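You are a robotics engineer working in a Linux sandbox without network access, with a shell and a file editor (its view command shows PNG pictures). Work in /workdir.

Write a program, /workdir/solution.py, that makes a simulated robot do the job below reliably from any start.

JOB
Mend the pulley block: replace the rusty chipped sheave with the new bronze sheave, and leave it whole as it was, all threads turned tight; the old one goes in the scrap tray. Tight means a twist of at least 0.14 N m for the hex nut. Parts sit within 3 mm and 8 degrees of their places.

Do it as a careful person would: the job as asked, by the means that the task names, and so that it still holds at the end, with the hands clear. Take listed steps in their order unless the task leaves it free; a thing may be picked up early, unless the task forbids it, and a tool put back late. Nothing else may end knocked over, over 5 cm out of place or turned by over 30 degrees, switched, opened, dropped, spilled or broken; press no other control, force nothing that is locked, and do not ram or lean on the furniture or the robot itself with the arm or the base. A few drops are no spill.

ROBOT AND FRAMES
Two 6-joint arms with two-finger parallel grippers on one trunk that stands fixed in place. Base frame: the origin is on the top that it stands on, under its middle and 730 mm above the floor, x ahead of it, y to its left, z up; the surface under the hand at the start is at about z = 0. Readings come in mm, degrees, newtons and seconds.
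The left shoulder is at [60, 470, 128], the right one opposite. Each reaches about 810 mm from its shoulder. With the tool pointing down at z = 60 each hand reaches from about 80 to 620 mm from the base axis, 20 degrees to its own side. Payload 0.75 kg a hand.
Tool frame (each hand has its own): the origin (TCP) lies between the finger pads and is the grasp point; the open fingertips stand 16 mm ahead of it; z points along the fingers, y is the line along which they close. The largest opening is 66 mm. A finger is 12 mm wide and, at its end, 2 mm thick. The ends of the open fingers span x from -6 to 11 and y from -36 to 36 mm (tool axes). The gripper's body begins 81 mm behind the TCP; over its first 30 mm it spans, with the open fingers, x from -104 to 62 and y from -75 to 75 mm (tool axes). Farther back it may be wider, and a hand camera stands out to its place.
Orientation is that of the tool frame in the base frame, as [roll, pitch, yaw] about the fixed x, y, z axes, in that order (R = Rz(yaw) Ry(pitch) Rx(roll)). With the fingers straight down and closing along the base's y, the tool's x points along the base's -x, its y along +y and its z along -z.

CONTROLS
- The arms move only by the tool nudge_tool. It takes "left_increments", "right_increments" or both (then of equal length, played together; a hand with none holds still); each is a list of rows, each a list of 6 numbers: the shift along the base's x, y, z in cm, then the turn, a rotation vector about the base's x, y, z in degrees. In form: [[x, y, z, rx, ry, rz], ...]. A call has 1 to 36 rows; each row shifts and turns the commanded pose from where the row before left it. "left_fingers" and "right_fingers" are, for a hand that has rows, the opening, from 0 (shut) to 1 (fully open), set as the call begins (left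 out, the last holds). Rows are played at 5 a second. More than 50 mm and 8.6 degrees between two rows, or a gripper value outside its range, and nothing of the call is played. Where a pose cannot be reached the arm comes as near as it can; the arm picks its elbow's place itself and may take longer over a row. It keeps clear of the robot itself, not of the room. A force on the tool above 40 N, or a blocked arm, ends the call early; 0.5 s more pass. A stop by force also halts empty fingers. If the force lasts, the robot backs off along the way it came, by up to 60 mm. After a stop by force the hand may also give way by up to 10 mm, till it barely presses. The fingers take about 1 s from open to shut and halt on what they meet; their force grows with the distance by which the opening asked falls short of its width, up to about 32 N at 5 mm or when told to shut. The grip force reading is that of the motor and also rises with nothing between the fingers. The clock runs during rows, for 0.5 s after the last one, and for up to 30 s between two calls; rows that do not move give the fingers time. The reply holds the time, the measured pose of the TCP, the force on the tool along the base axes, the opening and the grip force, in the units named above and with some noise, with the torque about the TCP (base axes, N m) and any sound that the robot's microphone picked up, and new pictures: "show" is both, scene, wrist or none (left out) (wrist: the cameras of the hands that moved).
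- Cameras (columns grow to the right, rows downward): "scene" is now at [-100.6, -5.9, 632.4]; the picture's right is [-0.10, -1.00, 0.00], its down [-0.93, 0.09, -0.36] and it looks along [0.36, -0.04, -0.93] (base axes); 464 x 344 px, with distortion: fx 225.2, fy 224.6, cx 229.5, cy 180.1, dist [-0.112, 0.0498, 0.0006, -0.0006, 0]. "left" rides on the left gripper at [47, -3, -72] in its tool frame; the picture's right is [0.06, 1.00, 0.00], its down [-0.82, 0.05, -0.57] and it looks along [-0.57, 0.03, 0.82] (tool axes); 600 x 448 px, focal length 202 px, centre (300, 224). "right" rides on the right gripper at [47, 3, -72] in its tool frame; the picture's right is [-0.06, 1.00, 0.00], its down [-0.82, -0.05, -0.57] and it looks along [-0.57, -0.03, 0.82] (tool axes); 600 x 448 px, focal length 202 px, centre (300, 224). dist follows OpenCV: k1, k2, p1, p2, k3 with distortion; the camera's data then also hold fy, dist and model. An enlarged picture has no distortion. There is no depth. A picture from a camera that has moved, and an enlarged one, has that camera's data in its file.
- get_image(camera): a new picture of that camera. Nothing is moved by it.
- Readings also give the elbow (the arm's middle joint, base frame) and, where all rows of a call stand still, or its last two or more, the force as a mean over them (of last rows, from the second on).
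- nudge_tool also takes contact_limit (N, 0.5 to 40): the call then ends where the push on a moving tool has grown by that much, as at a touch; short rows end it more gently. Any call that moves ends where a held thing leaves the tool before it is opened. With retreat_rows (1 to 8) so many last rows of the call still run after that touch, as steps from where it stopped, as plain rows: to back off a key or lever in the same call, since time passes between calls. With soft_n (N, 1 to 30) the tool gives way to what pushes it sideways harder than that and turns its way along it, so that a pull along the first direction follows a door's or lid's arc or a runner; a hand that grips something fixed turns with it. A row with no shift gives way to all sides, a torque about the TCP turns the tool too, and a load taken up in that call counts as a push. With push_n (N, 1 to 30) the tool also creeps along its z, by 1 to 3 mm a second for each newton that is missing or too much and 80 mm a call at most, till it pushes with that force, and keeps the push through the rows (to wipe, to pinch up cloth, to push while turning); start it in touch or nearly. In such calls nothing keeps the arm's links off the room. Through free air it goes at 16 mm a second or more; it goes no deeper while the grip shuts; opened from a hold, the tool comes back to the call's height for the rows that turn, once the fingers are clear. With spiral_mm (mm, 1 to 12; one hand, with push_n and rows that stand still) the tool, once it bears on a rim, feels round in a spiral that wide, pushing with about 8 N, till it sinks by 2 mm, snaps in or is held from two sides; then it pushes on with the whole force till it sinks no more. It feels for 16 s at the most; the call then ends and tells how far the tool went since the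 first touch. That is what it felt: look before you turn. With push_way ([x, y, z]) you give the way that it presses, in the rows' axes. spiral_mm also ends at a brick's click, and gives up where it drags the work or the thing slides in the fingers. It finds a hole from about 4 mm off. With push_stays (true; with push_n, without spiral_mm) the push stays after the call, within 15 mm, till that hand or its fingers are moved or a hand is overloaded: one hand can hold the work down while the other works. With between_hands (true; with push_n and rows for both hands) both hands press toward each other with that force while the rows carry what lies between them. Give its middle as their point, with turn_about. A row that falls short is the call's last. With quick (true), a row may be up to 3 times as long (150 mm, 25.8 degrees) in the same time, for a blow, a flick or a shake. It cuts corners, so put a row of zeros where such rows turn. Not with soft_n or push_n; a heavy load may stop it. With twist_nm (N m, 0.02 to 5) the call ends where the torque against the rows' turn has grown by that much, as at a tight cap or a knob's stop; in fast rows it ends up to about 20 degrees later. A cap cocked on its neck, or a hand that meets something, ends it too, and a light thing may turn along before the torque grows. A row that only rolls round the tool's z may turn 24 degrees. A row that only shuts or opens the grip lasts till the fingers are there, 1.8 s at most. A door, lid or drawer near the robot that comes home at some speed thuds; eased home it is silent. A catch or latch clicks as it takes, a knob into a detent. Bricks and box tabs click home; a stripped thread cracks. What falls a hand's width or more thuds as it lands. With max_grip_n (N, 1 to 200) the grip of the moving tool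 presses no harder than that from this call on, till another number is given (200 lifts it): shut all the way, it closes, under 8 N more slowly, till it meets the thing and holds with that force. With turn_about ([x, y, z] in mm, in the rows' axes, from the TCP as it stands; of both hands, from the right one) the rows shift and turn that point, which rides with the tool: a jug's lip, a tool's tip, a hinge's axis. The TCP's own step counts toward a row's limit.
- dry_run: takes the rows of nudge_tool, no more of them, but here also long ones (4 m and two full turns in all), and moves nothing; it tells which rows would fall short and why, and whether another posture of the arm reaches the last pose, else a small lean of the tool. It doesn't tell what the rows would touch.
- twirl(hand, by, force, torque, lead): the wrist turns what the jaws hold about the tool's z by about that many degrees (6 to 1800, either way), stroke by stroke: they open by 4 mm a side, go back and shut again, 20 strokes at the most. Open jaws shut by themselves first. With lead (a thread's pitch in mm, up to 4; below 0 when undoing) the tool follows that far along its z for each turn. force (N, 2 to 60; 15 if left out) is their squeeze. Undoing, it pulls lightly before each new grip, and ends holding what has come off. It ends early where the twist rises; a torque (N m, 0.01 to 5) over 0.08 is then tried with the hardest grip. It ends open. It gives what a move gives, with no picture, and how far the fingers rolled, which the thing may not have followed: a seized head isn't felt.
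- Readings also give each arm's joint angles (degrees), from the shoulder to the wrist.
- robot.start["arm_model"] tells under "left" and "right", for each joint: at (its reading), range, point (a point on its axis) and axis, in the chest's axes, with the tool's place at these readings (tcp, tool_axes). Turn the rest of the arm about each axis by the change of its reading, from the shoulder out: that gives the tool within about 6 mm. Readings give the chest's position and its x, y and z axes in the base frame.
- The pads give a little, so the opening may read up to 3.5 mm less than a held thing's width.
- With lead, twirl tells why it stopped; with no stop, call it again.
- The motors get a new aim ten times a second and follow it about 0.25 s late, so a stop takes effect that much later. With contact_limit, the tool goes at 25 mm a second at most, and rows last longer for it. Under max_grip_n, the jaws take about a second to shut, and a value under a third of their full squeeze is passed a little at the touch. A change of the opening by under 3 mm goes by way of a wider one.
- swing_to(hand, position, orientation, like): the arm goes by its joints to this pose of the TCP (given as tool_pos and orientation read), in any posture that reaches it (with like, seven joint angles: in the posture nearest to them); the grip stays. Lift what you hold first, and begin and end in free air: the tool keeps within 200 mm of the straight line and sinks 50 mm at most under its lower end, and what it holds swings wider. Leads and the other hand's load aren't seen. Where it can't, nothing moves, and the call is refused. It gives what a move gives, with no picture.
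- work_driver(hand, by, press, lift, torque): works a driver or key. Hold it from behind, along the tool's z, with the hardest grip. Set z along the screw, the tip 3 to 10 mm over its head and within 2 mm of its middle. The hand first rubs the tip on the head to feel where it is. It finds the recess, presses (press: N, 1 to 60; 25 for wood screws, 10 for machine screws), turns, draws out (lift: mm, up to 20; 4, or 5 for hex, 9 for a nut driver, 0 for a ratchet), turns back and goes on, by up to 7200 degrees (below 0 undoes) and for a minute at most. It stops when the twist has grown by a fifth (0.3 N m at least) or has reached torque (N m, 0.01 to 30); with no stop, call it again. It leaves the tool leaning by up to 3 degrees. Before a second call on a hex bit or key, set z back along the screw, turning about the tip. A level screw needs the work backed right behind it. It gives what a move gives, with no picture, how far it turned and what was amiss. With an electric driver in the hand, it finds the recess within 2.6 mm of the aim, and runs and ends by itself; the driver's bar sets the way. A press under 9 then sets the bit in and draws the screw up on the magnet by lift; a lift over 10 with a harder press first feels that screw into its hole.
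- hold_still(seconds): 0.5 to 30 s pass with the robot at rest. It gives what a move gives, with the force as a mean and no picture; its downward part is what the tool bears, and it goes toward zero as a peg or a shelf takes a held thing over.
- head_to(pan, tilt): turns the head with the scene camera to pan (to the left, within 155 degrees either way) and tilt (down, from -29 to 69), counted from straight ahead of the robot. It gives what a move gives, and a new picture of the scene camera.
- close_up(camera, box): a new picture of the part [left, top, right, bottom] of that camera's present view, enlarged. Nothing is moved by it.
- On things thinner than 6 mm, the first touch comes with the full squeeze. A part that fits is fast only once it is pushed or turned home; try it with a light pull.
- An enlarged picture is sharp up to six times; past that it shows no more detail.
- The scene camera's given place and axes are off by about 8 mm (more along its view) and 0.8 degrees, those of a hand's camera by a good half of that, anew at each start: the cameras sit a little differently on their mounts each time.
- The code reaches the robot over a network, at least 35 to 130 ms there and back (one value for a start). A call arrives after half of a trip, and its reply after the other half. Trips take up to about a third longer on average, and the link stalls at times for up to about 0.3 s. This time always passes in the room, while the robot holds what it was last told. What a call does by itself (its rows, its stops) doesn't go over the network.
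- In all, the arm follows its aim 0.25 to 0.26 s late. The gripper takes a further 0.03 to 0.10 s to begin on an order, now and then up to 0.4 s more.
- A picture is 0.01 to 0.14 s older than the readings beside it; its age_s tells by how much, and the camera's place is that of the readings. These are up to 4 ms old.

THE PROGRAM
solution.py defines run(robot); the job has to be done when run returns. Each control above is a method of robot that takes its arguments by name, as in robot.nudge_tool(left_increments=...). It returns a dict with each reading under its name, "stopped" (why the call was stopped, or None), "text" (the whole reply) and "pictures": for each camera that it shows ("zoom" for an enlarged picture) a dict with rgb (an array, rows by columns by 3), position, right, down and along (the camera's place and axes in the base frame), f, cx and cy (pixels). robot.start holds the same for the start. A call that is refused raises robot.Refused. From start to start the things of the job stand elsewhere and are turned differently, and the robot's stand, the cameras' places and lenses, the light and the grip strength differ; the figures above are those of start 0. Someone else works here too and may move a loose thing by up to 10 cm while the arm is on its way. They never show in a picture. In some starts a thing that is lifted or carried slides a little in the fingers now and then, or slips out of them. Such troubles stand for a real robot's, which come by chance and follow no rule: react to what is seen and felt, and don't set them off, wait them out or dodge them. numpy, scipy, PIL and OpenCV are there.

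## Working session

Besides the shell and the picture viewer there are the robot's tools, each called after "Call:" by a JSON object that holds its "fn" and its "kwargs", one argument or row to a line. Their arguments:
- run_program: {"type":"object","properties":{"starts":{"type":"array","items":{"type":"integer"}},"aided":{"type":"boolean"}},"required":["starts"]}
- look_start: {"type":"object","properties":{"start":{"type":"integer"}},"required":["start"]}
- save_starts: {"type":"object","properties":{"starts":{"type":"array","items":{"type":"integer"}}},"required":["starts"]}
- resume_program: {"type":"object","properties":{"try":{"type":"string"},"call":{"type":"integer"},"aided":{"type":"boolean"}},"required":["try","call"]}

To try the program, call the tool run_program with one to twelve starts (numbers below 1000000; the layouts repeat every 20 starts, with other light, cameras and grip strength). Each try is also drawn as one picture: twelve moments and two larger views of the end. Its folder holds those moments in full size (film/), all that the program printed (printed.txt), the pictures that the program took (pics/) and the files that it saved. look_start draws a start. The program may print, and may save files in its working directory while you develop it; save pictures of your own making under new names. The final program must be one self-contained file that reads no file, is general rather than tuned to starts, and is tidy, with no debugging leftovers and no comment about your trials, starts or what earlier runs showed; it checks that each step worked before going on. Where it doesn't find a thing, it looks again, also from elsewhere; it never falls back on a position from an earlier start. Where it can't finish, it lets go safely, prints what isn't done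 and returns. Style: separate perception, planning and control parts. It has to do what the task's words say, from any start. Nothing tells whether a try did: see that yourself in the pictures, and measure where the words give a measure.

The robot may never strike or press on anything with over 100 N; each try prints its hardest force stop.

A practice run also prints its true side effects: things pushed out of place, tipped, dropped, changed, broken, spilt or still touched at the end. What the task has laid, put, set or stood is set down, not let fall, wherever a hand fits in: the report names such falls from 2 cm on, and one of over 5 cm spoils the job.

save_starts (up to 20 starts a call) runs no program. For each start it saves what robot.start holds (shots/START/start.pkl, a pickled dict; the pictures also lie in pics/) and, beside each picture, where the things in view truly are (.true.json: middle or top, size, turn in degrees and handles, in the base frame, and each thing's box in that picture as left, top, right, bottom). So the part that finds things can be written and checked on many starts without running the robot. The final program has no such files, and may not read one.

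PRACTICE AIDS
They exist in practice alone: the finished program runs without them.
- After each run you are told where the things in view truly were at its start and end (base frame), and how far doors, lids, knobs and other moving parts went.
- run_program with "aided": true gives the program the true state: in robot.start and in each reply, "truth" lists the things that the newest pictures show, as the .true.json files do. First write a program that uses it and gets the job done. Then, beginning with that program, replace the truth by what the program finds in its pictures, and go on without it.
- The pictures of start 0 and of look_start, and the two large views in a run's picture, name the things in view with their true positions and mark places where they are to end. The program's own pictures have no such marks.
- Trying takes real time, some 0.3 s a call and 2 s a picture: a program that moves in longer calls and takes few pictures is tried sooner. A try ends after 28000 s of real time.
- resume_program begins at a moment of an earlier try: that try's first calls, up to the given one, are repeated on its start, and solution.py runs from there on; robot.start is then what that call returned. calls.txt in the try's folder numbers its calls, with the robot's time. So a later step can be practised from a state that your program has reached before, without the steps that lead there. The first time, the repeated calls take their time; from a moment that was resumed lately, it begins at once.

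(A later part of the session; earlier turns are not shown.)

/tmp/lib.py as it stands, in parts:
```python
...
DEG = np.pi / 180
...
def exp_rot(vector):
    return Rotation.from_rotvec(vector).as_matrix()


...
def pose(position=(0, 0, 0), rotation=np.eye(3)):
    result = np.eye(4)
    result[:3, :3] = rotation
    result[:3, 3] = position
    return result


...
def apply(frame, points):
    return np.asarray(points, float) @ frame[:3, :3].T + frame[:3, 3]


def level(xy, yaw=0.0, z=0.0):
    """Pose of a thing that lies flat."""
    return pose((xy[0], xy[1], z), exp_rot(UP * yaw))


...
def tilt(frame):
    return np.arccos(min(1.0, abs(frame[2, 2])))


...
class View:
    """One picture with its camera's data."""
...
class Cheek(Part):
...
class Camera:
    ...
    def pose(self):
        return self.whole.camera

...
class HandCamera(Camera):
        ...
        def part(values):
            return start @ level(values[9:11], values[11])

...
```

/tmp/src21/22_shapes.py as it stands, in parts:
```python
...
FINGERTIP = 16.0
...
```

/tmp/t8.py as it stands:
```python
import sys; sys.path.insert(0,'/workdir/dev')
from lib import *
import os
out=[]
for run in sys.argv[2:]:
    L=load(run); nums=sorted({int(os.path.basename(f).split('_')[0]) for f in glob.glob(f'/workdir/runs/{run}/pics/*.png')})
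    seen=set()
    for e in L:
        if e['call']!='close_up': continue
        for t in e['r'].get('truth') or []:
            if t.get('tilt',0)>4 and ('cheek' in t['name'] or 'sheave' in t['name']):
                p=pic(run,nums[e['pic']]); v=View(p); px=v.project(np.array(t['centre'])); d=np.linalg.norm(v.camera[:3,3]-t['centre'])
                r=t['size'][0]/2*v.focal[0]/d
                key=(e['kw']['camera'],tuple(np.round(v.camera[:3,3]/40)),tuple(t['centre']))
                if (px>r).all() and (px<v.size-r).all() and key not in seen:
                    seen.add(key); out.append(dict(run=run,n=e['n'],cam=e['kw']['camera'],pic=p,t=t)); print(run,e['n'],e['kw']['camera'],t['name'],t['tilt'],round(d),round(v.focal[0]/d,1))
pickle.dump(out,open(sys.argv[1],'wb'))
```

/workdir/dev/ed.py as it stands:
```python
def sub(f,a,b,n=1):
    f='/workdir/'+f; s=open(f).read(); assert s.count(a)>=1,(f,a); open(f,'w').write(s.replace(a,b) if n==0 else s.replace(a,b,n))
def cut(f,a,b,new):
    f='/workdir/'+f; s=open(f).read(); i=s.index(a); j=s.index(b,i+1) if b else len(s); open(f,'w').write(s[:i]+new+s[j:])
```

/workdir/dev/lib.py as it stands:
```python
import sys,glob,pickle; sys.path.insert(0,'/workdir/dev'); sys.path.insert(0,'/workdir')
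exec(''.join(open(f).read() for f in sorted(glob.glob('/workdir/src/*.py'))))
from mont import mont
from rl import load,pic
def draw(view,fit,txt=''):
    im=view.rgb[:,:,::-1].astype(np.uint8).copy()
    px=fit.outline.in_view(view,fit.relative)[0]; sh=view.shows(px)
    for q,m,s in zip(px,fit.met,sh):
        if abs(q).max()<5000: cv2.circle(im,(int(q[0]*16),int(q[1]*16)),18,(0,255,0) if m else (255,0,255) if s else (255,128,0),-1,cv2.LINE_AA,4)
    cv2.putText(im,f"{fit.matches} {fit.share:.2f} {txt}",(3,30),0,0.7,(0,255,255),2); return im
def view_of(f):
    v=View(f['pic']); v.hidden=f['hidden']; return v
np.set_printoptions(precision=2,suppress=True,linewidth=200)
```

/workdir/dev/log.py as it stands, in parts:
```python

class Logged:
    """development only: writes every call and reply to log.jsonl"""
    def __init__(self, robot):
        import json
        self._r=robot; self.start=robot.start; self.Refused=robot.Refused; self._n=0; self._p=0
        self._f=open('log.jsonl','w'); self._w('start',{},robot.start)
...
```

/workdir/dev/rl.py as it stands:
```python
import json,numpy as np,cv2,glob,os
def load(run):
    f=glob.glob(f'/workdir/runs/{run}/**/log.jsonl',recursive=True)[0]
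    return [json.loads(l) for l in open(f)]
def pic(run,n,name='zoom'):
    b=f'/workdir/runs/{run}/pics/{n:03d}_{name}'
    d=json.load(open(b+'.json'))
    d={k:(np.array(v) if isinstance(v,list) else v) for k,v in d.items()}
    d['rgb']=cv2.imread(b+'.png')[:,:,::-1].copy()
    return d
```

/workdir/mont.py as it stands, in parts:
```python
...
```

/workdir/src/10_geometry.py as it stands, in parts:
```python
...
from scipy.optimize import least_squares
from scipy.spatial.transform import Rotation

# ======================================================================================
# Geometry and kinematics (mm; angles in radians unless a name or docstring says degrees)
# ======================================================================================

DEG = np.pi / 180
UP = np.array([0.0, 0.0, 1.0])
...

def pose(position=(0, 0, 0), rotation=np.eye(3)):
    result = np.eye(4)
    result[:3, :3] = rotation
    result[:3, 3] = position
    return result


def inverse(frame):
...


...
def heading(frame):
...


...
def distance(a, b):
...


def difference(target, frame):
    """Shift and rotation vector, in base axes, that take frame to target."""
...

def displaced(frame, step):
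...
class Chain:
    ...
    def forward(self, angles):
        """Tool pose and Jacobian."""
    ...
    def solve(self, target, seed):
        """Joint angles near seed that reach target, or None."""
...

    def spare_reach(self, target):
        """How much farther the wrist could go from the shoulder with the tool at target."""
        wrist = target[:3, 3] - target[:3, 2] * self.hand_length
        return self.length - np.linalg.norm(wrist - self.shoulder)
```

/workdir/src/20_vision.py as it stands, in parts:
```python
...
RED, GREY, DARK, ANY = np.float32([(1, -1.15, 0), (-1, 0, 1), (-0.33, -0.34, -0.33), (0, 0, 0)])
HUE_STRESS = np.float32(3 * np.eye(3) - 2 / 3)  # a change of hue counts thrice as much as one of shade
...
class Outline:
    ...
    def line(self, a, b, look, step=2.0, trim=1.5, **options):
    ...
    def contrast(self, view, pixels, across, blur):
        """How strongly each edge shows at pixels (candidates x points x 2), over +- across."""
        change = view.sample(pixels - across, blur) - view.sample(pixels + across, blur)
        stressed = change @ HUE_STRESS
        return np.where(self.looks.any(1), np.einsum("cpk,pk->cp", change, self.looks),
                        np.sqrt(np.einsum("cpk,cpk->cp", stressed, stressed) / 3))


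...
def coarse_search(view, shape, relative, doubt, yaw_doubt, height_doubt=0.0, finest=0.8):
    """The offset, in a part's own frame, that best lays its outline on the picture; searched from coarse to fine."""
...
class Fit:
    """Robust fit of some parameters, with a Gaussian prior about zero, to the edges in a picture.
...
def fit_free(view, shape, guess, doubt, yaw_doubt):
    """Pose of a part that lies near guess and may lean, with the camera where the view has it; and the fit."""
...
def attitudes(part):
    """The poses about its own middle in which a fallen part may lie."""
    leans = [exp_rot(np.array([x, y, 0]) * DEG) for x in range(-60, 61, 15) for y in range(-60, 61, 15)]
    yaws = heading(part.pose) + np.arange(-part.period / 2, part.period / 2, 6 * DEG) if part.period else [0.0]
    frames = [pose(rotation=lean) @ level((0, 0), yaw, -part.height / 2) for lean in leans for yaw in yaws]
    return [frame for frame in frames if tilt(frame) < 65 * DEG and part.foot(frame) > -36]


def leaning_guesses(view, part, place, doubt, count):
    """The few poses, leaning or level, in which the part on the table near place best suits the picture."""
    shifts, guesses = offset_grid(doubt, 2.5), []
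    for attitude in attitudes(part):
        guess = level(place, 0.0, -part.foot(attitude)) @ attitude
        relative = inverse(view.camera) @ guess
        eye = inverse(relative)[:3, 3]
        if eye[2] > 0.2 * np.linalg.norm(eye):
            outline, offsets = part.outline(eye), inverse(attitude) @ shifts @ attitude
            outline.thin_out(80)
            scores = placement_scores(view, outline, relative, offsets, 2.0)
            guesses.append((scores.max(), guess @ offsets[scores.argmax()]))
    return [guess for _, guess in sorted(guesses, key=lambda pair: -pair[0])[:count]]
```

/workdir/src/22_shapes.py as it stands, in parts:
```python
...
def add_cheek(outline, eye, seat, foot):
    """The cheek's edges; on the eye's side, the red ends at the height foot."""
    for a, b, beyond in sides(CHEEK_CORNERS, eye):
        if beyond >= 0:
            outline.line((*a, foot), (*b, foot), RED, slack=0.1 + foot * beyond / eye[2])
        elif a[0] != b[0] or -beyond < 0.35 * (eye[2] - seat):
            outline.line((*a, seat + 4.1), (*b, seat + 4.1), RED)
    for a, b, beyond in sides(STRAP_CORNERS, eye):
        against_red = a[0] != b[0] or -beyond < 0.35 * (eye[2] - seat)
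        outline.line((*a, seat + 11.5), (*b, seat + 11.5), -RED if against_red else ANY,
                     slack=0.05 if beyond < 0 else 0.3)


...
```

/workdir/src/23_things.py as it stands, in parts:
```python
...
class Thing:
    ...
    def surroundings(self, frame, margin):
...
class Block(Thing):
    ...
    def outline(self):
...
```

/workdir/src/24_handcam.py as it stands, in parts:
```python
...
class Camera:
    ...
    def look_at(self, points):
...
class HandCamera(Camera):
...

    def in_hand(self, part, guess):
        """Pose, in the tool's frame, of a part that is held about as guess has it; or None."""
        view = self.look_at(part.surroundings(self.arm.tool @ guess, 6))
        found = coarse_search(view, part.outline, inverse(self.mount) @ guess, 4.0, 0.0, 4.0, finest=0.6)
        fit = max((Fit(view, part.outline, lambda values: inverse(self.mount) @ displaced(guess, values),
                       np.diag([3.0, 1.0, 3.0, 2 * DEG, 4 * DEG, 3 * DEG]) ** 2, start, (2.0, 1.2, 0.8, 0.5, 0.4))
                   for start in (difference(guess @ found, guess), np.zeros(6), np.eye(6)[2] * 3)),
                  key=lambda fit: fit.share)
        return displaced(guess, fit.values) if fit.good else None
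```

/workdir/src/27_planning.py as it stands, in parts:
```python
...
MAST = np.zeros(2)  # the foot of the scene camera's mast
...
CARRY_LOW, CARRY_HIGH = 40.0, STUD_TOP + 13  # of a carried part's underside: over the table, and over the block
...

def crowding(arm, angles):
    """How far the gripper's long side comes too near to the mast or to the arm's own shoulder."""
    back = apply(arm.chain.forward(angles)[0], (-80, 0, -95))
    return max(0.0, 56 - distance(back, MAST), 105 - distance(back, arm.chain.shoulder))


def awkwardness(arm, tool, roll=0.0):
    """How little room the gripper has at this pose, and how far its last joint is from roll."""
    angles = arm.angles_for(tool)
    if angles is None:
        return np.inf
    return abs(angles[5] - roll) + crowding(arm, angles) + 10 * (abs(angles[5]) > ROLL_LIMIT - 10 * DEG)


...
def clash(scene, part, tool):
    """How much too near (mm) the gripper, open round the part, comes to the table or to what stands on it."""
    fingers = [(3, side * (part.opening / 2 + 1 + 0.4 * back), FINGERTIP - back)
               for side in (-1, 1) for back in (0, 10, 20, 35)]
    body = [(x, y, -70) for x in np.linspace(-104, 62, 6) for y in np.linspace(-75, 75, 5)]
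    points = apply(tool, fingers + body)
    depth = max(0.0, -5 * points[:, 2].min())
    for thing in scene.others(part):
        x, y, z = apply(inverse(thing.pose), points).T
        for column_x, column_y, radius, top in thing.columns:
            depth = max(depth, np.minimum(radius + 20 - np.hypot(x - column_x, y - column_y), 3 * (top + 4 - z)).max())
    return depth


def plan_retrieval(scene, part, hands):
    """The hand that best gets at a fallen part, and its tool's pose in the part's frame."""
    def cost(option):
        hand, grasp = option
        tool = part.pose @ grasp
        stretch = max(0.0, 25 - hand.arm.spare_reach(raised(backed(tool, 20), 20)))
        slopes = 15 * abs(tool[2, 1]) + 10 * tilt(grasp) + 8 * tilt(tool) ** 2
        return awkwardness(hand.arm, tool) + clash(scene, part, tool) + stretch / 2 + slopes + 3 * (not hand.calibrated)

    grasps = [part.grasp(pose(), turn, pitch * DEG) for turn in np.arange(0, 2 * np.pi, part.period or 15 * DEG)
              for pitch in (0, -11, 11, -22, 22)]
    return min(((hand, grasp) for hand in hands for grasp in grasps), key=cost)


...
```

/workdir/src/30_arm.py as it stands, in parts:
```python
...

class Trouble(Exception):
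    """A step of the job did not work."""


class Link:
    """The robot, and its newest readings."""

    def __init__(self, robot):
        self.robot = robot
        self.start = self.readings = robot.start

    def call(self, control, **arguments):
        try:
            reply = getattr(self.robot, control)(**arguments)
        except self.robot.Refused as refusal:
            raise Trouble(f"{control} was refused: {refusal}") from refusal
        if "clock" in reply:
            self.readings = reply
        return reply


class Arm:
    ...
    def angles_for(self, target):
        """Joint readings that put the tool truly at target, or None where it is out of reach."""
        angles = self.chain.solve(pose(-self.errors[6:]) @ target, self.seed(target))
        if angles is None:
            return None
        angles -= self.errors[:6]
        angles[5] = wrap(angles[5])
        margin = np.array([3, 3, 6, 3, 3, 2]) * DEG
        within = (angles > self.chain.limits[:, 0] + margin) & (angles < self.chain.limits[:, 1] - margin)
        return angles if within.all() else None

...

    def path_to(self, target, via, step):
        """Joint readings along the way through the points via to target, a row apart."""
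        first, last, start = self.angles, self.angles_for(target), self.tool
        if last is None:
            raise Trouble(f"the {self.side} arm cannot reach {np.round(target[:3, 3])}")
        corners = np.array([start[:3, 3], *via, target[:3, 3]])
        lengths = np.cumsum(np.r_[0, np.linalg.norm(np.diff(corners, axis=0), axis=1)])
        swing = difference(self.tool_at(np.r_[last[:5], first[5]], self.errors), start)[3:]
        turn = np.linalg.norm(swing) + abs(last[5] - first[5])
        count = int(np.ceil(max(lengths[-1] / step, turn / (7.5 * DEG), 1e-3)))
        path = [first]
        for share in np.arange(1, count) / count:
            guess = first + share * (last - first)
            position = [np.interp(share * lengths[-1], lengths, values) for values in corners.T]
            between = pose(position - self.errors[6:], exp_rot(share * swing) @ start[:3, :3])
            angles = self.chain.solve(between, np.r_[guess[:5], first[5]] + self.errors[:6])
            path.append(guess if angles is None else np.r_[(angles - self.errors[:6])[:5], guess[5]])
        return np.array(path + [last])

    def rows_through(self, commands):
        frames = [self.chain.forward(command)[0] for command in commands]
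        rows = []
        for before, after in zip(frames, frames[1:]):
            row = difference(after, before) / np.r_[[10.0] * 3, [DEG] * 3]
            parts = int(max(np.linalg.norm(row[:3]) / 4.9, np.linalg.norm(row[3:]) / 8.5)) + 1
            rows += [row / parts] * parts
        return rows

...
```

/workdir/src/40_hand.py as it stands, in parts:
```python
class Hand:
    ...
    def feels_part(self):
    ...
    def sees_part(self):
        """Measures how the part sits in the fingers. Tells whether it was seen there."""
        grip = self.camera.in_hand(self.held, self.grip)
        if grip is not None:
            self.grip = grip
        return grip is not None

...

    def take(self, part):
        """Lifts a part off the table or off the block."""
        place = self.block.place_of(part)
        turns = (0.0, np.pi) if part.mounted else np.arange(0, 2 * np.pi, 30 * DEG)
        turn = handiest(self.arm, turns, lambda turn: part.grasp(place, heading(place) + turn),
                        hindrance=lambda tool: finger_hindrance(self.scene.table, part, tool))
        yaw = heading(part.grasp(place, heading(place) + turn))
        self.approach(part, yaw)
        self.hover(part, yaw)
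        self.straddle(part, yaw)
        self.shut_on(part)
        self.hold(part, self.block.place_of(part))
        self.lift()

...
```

View /workdir/v/m.png

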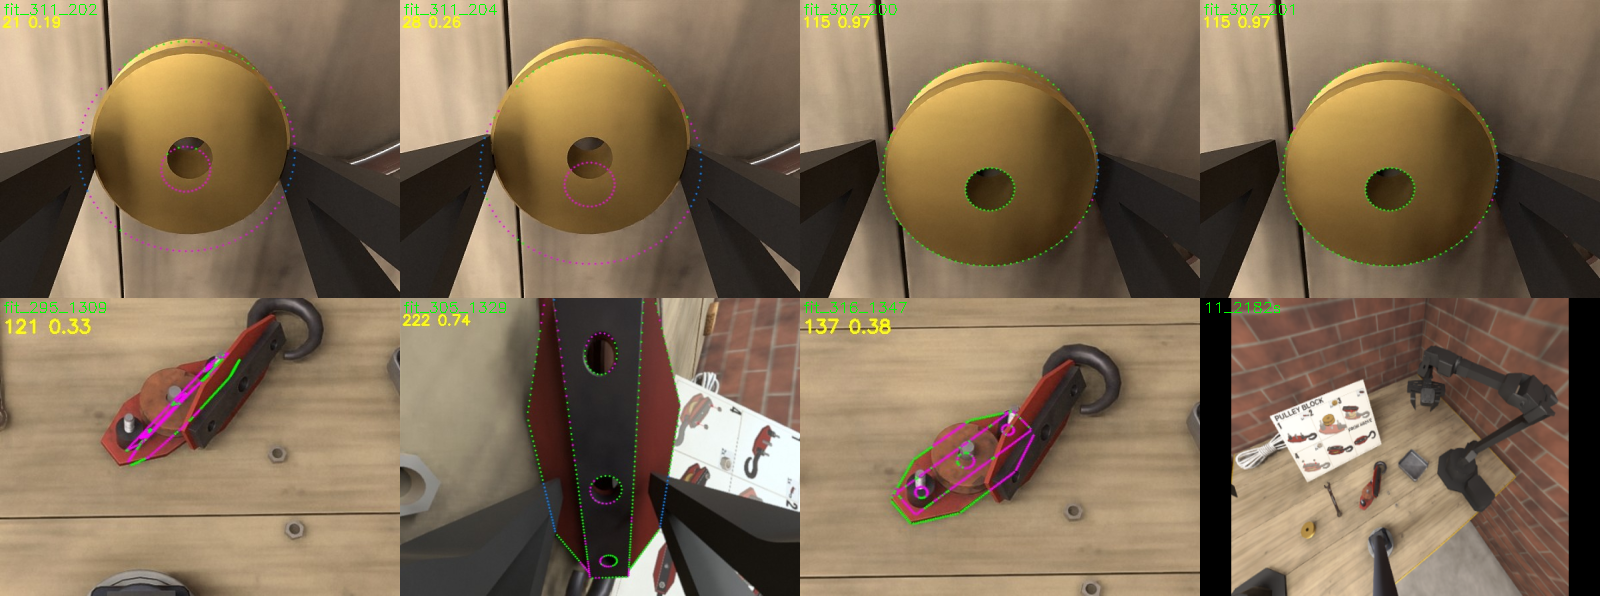

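```bash
cd /workdir && python3 - <<'E'
import sys; sys.path.insert(0,'/workdir/dev')
from rl import *
for e in load('023_start44'):
    if 296<=e['n']<=309 and e['call']=='nudge_tool': print(e['n'],len(e['kw']['right_increments']),e['r']['right_joint angles'])
E
python3 /tmp/t8.py /tmp/tilt2.pkl 023_start44 | head -20; cat > /tmp/t11.py <<'E'
import sys; sys.path.insert(0,'/workdir/dev')
from lib import *
import time,os
F=[f for f in pickle.load(open(sys.argv[1],'rb')) if f['t']['tilt']>40]
ims=[]
for f in F[:12]:
    v=View(f['pic']); t=f['t']; part=Cheek(); part.pose=level((0,0),t['yaw']*DEG)
    t0=time.time()
    fits=[fit_free(v,part.outline,g,3.0,4*DEG) for g in leaning_guesses(v,part,np.array(t['centre'][:2])+(8,-6),30,8)]
    g=pose(t['centre'])@level((0,0),t['yaw']*DEG)@pose(rotation=exp_rot((t['tilt']*DEG,0,0)))@pose((0,0,-6))
    fits.append(fit_free(v,part.outline,g,15.0,6*DEG))
    found,fit=max(fits,key=lambda r:r[1].share)
    print(f['n'],f['cam'],round(time.time()-t0,1),'s',np.array([r[1].share for r in fits]),'tilt',round(tilt(found)/DEG),t['tilt'],apply(found,(0,0,part.height/2))-t['centre'],flush=True)
    ims.append(draw(v,fit,f"{f['n']}"))
os.system('rm -f /tmp/i*.png')
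for i,im in enumerate(ims): cv2.imwrite(f'/tmp/i{i:02d}.png',im)
E
python3 /tmp/t11.py /tmp/tilt2.pkl;  python3 mont.py 3 530 /tmp/i0[0-5].png
```

```text
296 36 [69.9, 0.4, 0.0, 111.1, 0.1, 67.2, 88.9]
297 5 [72.1, 3.7, 0.0, 108.5, 0.1, 66.5, 106.9]
298 36 [95.8, -2.5, 0.0, 136.4, -72.4, 46.6, -51.4]
299 18 [90.2, -4.1, 0.0, 152.2, -126.0, 40.8, -120.2]
301 7 [90.8, 7.3, 0.0, 152.0, -132.4, 49.3, -108.8]
302 10 [86.3, 13.1, 0.0, 147.8, -138.0, 49.1, -106.6]
304 6 [84.0, 14.1, 0.0, 145.6, -140.5, 46.6, -106.4]
306 1 [84.0, 14.1, 0.0, 145.6, -140.7, 46.7, -106.4]
307 12 [83.8, 5.7, 0.0, 145.0, -134.9, 39.8, -114.5]
308 36 [80.5, 13.8, 0.0, 104.0, -26.1, 59.7, 41.9]
309 16 [71.8, 16.2, 0.0, 96.2, -5.7, 65.8, 90.9]
023_start44 188 scene upper cheek 65 685 1.5
023_start44 195 scene upper cheek 65 699 1.0
023_start44 202 scene upper cheek 65 690 1.1
023_start44 210 left upper cheek 65 305 1.3
023_start44 224 right upper cheek 65 216 1.7
023_start44 231 right upper cheek 65 263 2.1
023_start44 300 right upper cheek 65 165 2.1
023_start44 315 scene upper cheek 62 689 1.5
023_start44 322 scene upper cheek 62 704 1.0
023_start44 329 scene upper cheek 62 694 1.1
023_start44 337 left upper cheek 62 225 1.7
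023_start44 345 left upper cheek 62 305 1.2
023_start44 353 left upper cheek 62 352 1.8
023_start44 358 right upper cheek 62 216 1.7
023_start44 367 right upper cheek 62 216 1.5
023_start44 374 right upper cheek 62 260 2.2
188 scene 11.0 s [0.33 0.36 0.66 0.28 0.36 0.37 0.66 0.66 0.66] tilt 65 65 [14.13 -8.03  3.19]
195 scene 10.6 s [0.42 0.36 0.33 0.5  0.5  0.36 0.26 0.37 0.63] tilt 65 65 [19.11  1.52  5.27]
202 scene 10.6 s [0.65 0.41 0.36 0.65 0.65 0.43 0.36 0.35 0.65] tilt 64 65 [  6.35 -16.31   2.14]
210 left 10.0 s [0.43 0.25 0.44 0.2  0.38 0.21 0.18 0.19 0.41] tilt 36 65 [-26.73 -75.6  -31.61]
224 right 12.1 s [0.38 0.32 0.32 0.38 0.3  0.13 0.4  0.3  0.5 ] tilt 67 65 [-2.38  5.33 10.  ]
231 right 10.9 s [0.32 0.3  0.31 0.38 0.22 0.52 0.25 0.32 0.31] tilt 70 65 [34.71 -2.2  67.42]
300 right 8.6 s [0.73 0.78 0.67 0.68 0.28 0.73 0.78 0.72 0.72] tilt 64 65 [-14.61  -0.3    4.61]
315 scene 10.5 s [0.66 0.47 0.34 0.32 0.43 0.44 0.66 0.2  0.66] tilt 63 62 [13.91 -7.85  4.38]
322 scene 10.0 s [0.61 0.46 0.3  0.32 0.27 0.28 0.35 0.45 0.61] tilt 63 62 [19.15  1.51  5.9 ]
329 scene 10.5 s [0.64 0.64 0.43 0.37 0.44 0.46 0.35 0.64 0.64] tilt 62 62 [  5.61 -16.04   4.02]
337 left 11.1 s [0.28 0.32 0.22 0.18 0.21 0.29 0.17 0.3  0.24] tilt 56 62 [-8.71 -0.96  2.76]
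345 left 10.4 s [0.43 0.49 0.49 0.21 0.23 0.25 0.2  0.2  0.36] tilt 33 62 [-18.31 -79.36 -27.43]
```

View /workdir/v/m.png

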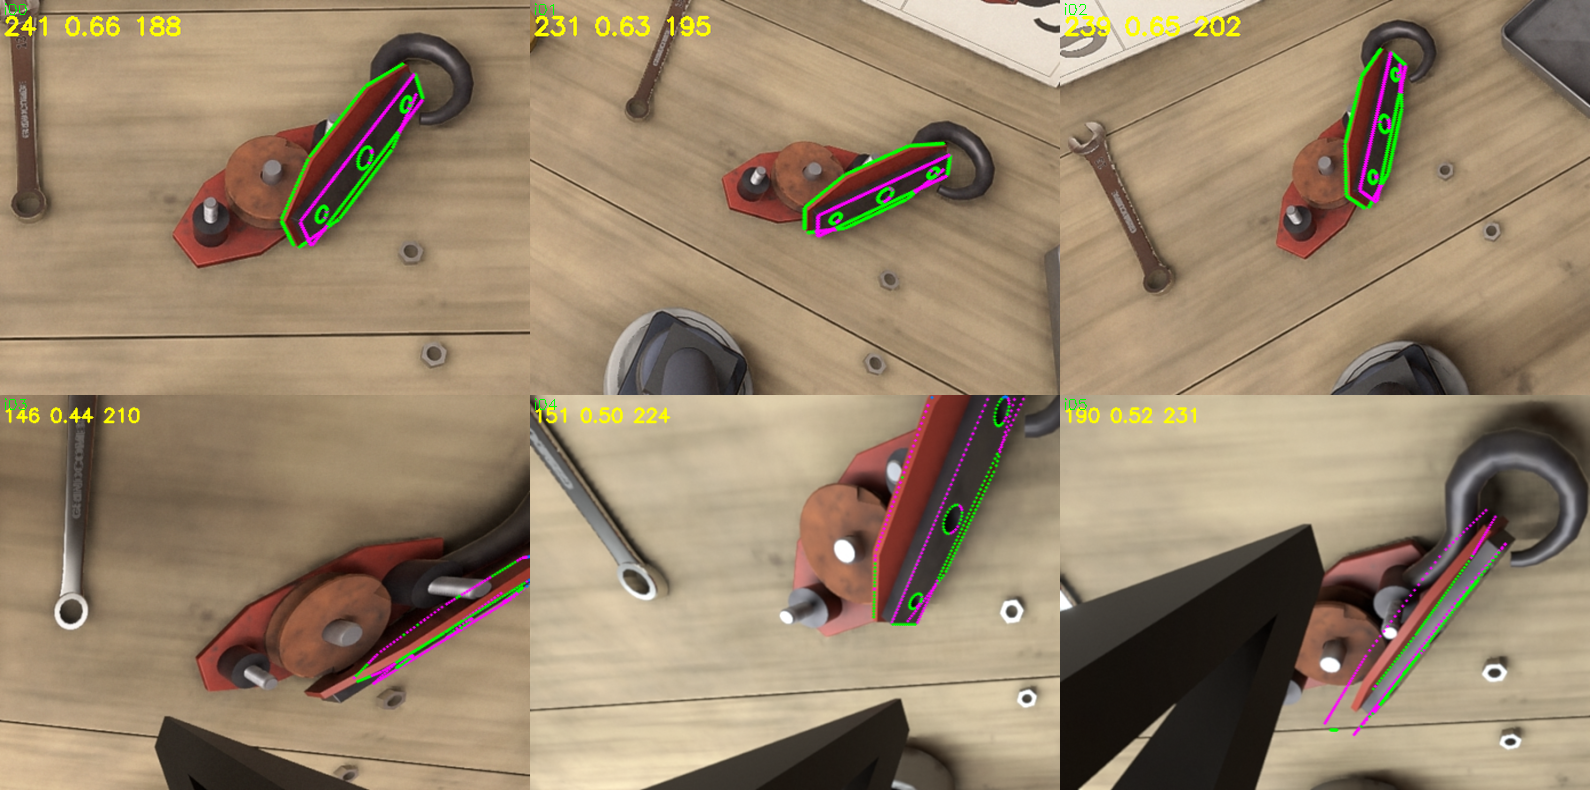

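```bash
cd /workdir && cat > /tmp/e.py <<'E'
from ed import *
sub('src/22_shapes.py','''        outline.line((*a, seat + 11.5), (*b, seat + 11.5), -RED if against_red else ANY,
                     slack=0.05 if beyond < 0 else 0.3)''','''        z = seat + (11.5 if beyond < 0.8 * (eye[2] - seat) else 6.2)  # seen from high up, its side mirrors the red
        outline.line((*a, z), (*b, z), -RED if against_red else ANY, slack=0.05 if beyond < 0 else 0.3)''')
cut('src/20_vision.py','''    leans = [exp_rot''','''

def leaning_guesses''','''    yaws, pitches = [0.0], range(-80, 81, 10)
    if part.period:
        yaws, pitches = heading(part.pose) + np.arange(-part.period / 2, part.period / 2, 6 * DEG), (-16, 0, 16)
    leans = [pose(rotation=exp_rot(np.array([roll, pitch, 0]) * DEG)) for roll in range(-70, 71, 10) for pitch in pitches]
    return [level((0, 0), yaw) @ lean @ pose(UP * -part.height / 2) for lean in leans for yaw in yaws if lean[2, 2] > 0.3]
''')
sub('src/20_vision.py','range(-80, 81, 10)','range(-70, 71, 10)')
sub('src/20_vision.py','stressed = change @ HUE_STRESS','stressed = cv2.transform(change, HUE_STRESS)')
cut('src/30_arm.py','''    def path_to(''','''    def rows_through''','''    def path_to(self, target, via, step):
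        """Joint readings along the way through the points via to target, a row apart."""
        start = self.tool
        corners = np.array([start[:3, 3], *via, target[:3, 3]])
        lengths = np.cumsum(np.r_[0, np.linalg.norm(np.diff(corners, axis=0), axis=1)])
        lean = shortest_turn(start[:3, 2], target[:3, 2])
        least = heading((exp_rot(lean) @ start[:3, :3]).T @ target[:3, :3])
        for roll in least, least - np.copysign(2 * np.pi, least):  # the long way round, if the wrist needs it
            count = int(np.ceil(max(lengths[-1] / step, np.hypot(np.linalg.norm(lean), roll) / (7 * DEG), 1e-3)))
            path = [self.angles]
            for share in np.arange(1, count + 1) / count:
                position = [np.interp(share * lengths[-1], lengths, values) for values in corners.T]
                frame = pose(position - self.errors[6:], exp_rot(share * lean) @ start[:3, :3]) @ level((0, 0), share * roll)
                angles = self.chain.solve(frame, path[-1] + self.errors[:6])
                if angles is not None:
                    path.append(angles - self.errors[:6])
            if angles is not None and self.chain.allows(path[-1]):
                return np.array(path)
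        raise Trouble(f"the {self.side} arm cannot reach {np.round(target[:3, 3])}")

''')
cut('src/30_arm.py','''        margin = np.array([3, 3, 6''','''    def spare_reach''','''        return angles if self.chain.allows(angles) else None

''')
sub('src/10_geometry.py','''    def spare_reach(''','''    def allows(self, angles):
        margin = np.array([3, 3, 6, 3, 3, 2]) * DEG
        return ((angles > self.limits[:, 0] + margin) & (angles < self.limits[:, 1] - margin)).all()

    def spare_reach(''')
sub('src/10_geometry.py','''def pose(position''','''def shortest_turn(a, b):
    """The rotation vector that takes the unit vector a to b."""
    axis = np.cross(a, b)
    sine = np.linalg.norm(axis)
    return axis * np.arctan2(sine, a @ b) / max(sine, 1e-12)


def pose(position''')
cut('src/27_planning.py','''def crowding(''','''def awkwardness''','''def crowding(arm, angles):
    """How far the gripper's body comes too near to the mast, whose foot is wider, or to the arm's own shoulder."""
    back, *others = apply(arm.chain.forward(angles)[0], [(-80, 0, -95), (0, 45, -95), (0, -45, -95), (18, 0, -95)])
    near_mast = [np.interp(point[2], (114, 140), (71, 56)) - distance(point, MAST) for point in others]
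    return max(0.0, *near_mast, 56 - distance(back, MAST), 105 - distance(back, arm.chain.shoulder))


''')
cut('src/24_handcam.py','''    def in_hand(''','','''    def in_hand(self, part, guess, doubt):
        """Pose, in the tool's frame, of a part that is held about as guess has it; or None."""
        view = self.look_at(part.surroundings(self.arm.tool @ guess, doubt + 2))
        found = guess @ coarse_search(view, part.outline, inverse(self.mount) @ guess, doubt, 0.0, doubt, finest=0.6)
        prior = np.diag([doubt, 1.0, doubt, 2 * DEG, doubt * DEG, 3 * DEG]) ** 2
        fit = max((Fit(view, part.outline, lambda values: inverse(self.mount) @ displaced(guess, values),
                       prior, start, (doubt / 3, 2.0, 1.2, 0.8, 0.5, 0.4))
                   for start in (difference(found, guess), np.zeros(6), np.eye(6)[2] * 0.7 * doubt)),
                  key=lambda fit: fit.share)
        return displaced(guess, fit.values) if fit.good else None
''')
cut('src/40_hand.py','''        grip = self.camera.in_hand(''','''    def take(self''','''        for doubt in 4.0, 13.0:
            grip = self.camera.in_hand(self.held, self.grip, doubt)
            if grip is not None:
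                self.grip = grip
                return True
        return False

    def check_grip(self):
        """Makes sure that the part is still well between the fingers."""
        part = self.held
        if not (self.feels_part() and self.sees_part()) or self.grip[2, 3] - FINGERTIP > part.grip_height + 3.5:
            raise Trouble(f"the {part.name} has slid in the fingers")

''')
sub('src/27_planning.py','''        return awkwardness(hand.arm, tool) + clash(scene, part, tool) + stretch / 2 + slopes + 3 * (not hand.calibrated)
''','''        effort = max(awkwardness(hand.arm, tool), awkwardness(hand.arm, flat @ grasp)) + 3 * (not hand.calibrated)
        return effort + clash(scene, part, tool) + stretch / 2 + slopes

    flat = level(part.pose[:3, 3], heading(part.pose), CARRY_LOW)''')
sub('src/27_planning.py','''    return min(((hand, grasp) for hand in hands for grasp in grasps), key=cost)
''','''    best = min(((hand, grasp) for hand in hands for grasp in grasps), key=cost)
    if cost(best) > 80:
        raise Trouble(f"no hand can get at the {part.name}")
    return best
''')
sub('src/27_planning.py','np.linspace(-75, 75, 5)]','np.linspace(-1, 1, 5) * (42 + part.opening / 2)]')
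sub('src/27_planning.py','''    body = [(x, y, -70) for x in np.linspace(-104, 62, 6) for y in np.linspace(-1, 1, 5) * (42 + part.opening / 2)]''','''    body = [(x, side * (42 + part.opening / 2), -75) for x in np.linspace(-104, 62, 6) for side in np.linspace(-1, 1, 5)]''')
cut('src/30_arm.py','class Trouble','class Link','')
sub('src/10_geometry.py','''from scipy.spatial.transform import Rotation
''','''from scipy.spatial.transform import Rotation


class Trouble(Exception):
    """A step of the job did not work."""

''')
E
PYTHONPATH=$PYTHONPATH:dev python3 /tmp/e.py; python3 dev/lint.py; python3 /tmp/t11.py /tmp/tilt2.pkl; grep -h "\] grip" runs/0{1[6-9],2}*/out.txt | sed -E 's/[][]/ /g' | awk '{n=$3" "$4; z[n]=z[n]" "$7} END{for(k in z) print k, z[k]}' | python3 -c "
import sys,numpy as np
for l in sys.stdin:
    w=l.split(); v=np.sort(np.array(w[2:],float)); print(w[:2],len(v),np.percentile(v,[0,5,50,95]),v[-22:])"
```

```text
unused local attitudes yaws
unused local attitudes pitches
unused local roll_range angles
unknown attrs ['Refused', 'jac']
never used []
long lines 14
constructed ['take off the first nut', 'take off the second nut', 'take off the upper cheek', 'put the rusty sheave in the scrap tray', 'put on the bronze sheave', 'put on the upper cheek', 'screw the first nut tight', 'screw the second nut tight']
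188 scene 14.9 s [0.65 0.66 0.63 0.6  0.77 0.73 0.41 0.55 0.66] tilt 65 65 [ 9.52 -6.46 12.79]
195 scene 14.2 s [0.78 0.67 0.69 0.78 0.33 0.68 0.34 0.34 0.79] tilt 64 65 [12.98  4.36 17.93]
202 scene 13.9 s [0.81 0.8  0.7  0.67 0.8  0.44 0.41 0.81 0.81] tilt 64 65 [  1.35 -15.03  12.99]
210 left 14.0 s [0.21 0.22 0.22 0.2  0.24 0.22 0.2  0.25 0.18] tilt 50 65 [ -0.57 -38.41 -36.36]
224 right 16.7 s [0.47 0.49 0.42 0.47 0.45 0.49 0.45 0.36 0.51] tilt 66 65 [-2.45  5.36 10.21]
231 right 14.8 s [0.71 0.69 0.27 0.55 0.6  0.31 0.37 0.26 0.67] tilt 71 65 [19.56  0.08 46.31]
300 right 12.8 s [0.54 0.71 0.49 0.72 0.72 0.65 0.73 0.72 0.72] tilt 65 65 [-14.64  -0.37   4.6 ]
315 scene 14.7 s [0.65 0.65 0.65 0.69 0.73 0.42 0.63 0.65 0.65] tilt 62 62 [10.19 -6.1  12.31]
322 scene 13.7 s [0.78 0.56 0.69 0.77 0.36 0.39 0.78 0.42 0.78] tilt 62 62 [12.98  4.53 18.3 ]
329 scene 14.2 s [0.81 0.8  0.69 0.49 0.79 0.8  0.31 0.44 0.81] tilt 61 62 [  4.26 -15.23   7.21]
337 left 15.4 s [0.38 0.67 0.53 0.52 0.53 0.41 0.37 0.3  0.59] tilt 69 62 [-8.    6.6  44.41]
345 left 13.6 s [0.24 0.21 0.18 0.23 0.17 0.21 0.2  0.27 0.13] tilt 78 62 [ -5.28 -18.86 -11.91]
['rusty', 'sheave'] 177 [17.6  17.98 18.8  19.8 ] [19.6 19.6 19.6 19.6 19.6 19.6 19.6 19.7 19.7 19.7 19.7 19.7 19.8 19.8
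 19.8 19.8 19.9 19.9 20.9 21.  21.2 21.2]
['first', 'nut'] 186 [13.4 15.9 17.  18.1] [17.8 17.8 17.8 17.8 17.9 17.9 17.9 17.9 18.  18.1 18.1 18.1 18.1 18.2
 18.2 18.2 18.4 18.4 18.4 18.5 18.6 18.7]
['upper', 'cheek'] 284 [21.6 21.9 22.7 23.3] [23.3 23.3 23.3 23.3 23.3 23.3 23.3 23.3 23.4 23.4 23.4 23.4 23.4 23.4
 23.6 23.6 23.6 23.6 23.7 23.7 23.8 23.9]
['second', 'nut'] 166 [15.5   16.225 17.1   18.2  ] [17.9 17.9 17.9 18.  18.  18.  18.  18.  18.1 18.1 18.2 18.2 18.2 18.2
 18.3 18.3 18.3 18.4 18.4 18.4 18.9 19.7]
['bronze', 'sheave'] 129 [16.8  18.1  19.   20.52] [19.8 19.8 19.8 19.8 19.9 19.9 19.9 19.9 20.  20.  20.1 20.1 20.2 20.3
 20.4 20.6 20.6 21.4 21.5 21.9 22.  22.1]
```

```bash
cd /workdir; ls; wc -l src/*.py; cat mk.sh; cat dev/exD.py; ls runs | tail -5
```

```text
__pycache__
dev
mk.sh
mont.py
pics
runs
shots
solution.py
src
start0
tab.py
v
    5 src/00_header.py
  160 src/10_geometry.py
  251 src/20_vision.py
  148 src/22_shapes.py
  138 src/23_things.py
  331 src/24_handcam.py
  135 src/27_planning.py
  256 src/30_arm.py
  462 src/40_hand.py
  140 src/50_job.py
 2026 total
#!/bin/bash
# usage: mk.sh [experiment files]  -> development build
cd /workdir; cat src/*.py "$@" dev/log.py dev/dbg.py > solution.py; python3 -m py_compile solution.py; date

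# development only: lets parts fall during carries, to practise the recovery
_rng=np.random.default_rng()
_travel=Hand.travel; _nudge=Arm.nudge; _DROP=[False]; _COUNT={}
def _drop_travel(self,target,**k):
    p=self.held
    _DROP[0]=bool(p is not None and p.weight and _COUNT.get(_STEP[0],0)<2 and _rng.random()<0.75)
    try: _travel(self,target,**k)
    finally: _DROP[0]=False
def _drop_nudge(self,rows,**k):
    if not _DROP[0] or len(rows)<6: return _nudge(self,rows,**k)
    _DROP[0]=False; _COUNT[_STEP[0]]=_COUNT.get(_STEP[0],0)+1
    n=len(rows); i=int(np.clip(_rng.choice([_rng.integers(0,4),n-_rng.integers(2,7),_rng.integers(0,n)],p=[.1,.8,.1] if 'put on' in _STEP[0] else [.45,.45,.1] if 'tray' in _STEP[0] else [.9,0,.1]),0,n-1))
    if i: _nudge(self,rows[:i],**k)
    _nudge(self,list(rows[i:i+5]),opening=min(66,self.opening+8))
    print("DROP",_ROBOT[0]._n,i,n)
    r=dict(_nudge(self,[STILL],opening=0)); r['stopped']='test'; return r
Hand.travel=_drop_travel; Arm.nudge=_drop_nudge
_steps=Job.steps
Job.steps=lambda self:_steps(self)[:6]
023_start41
023_start42
023_start44
023_start48
024_start17
```

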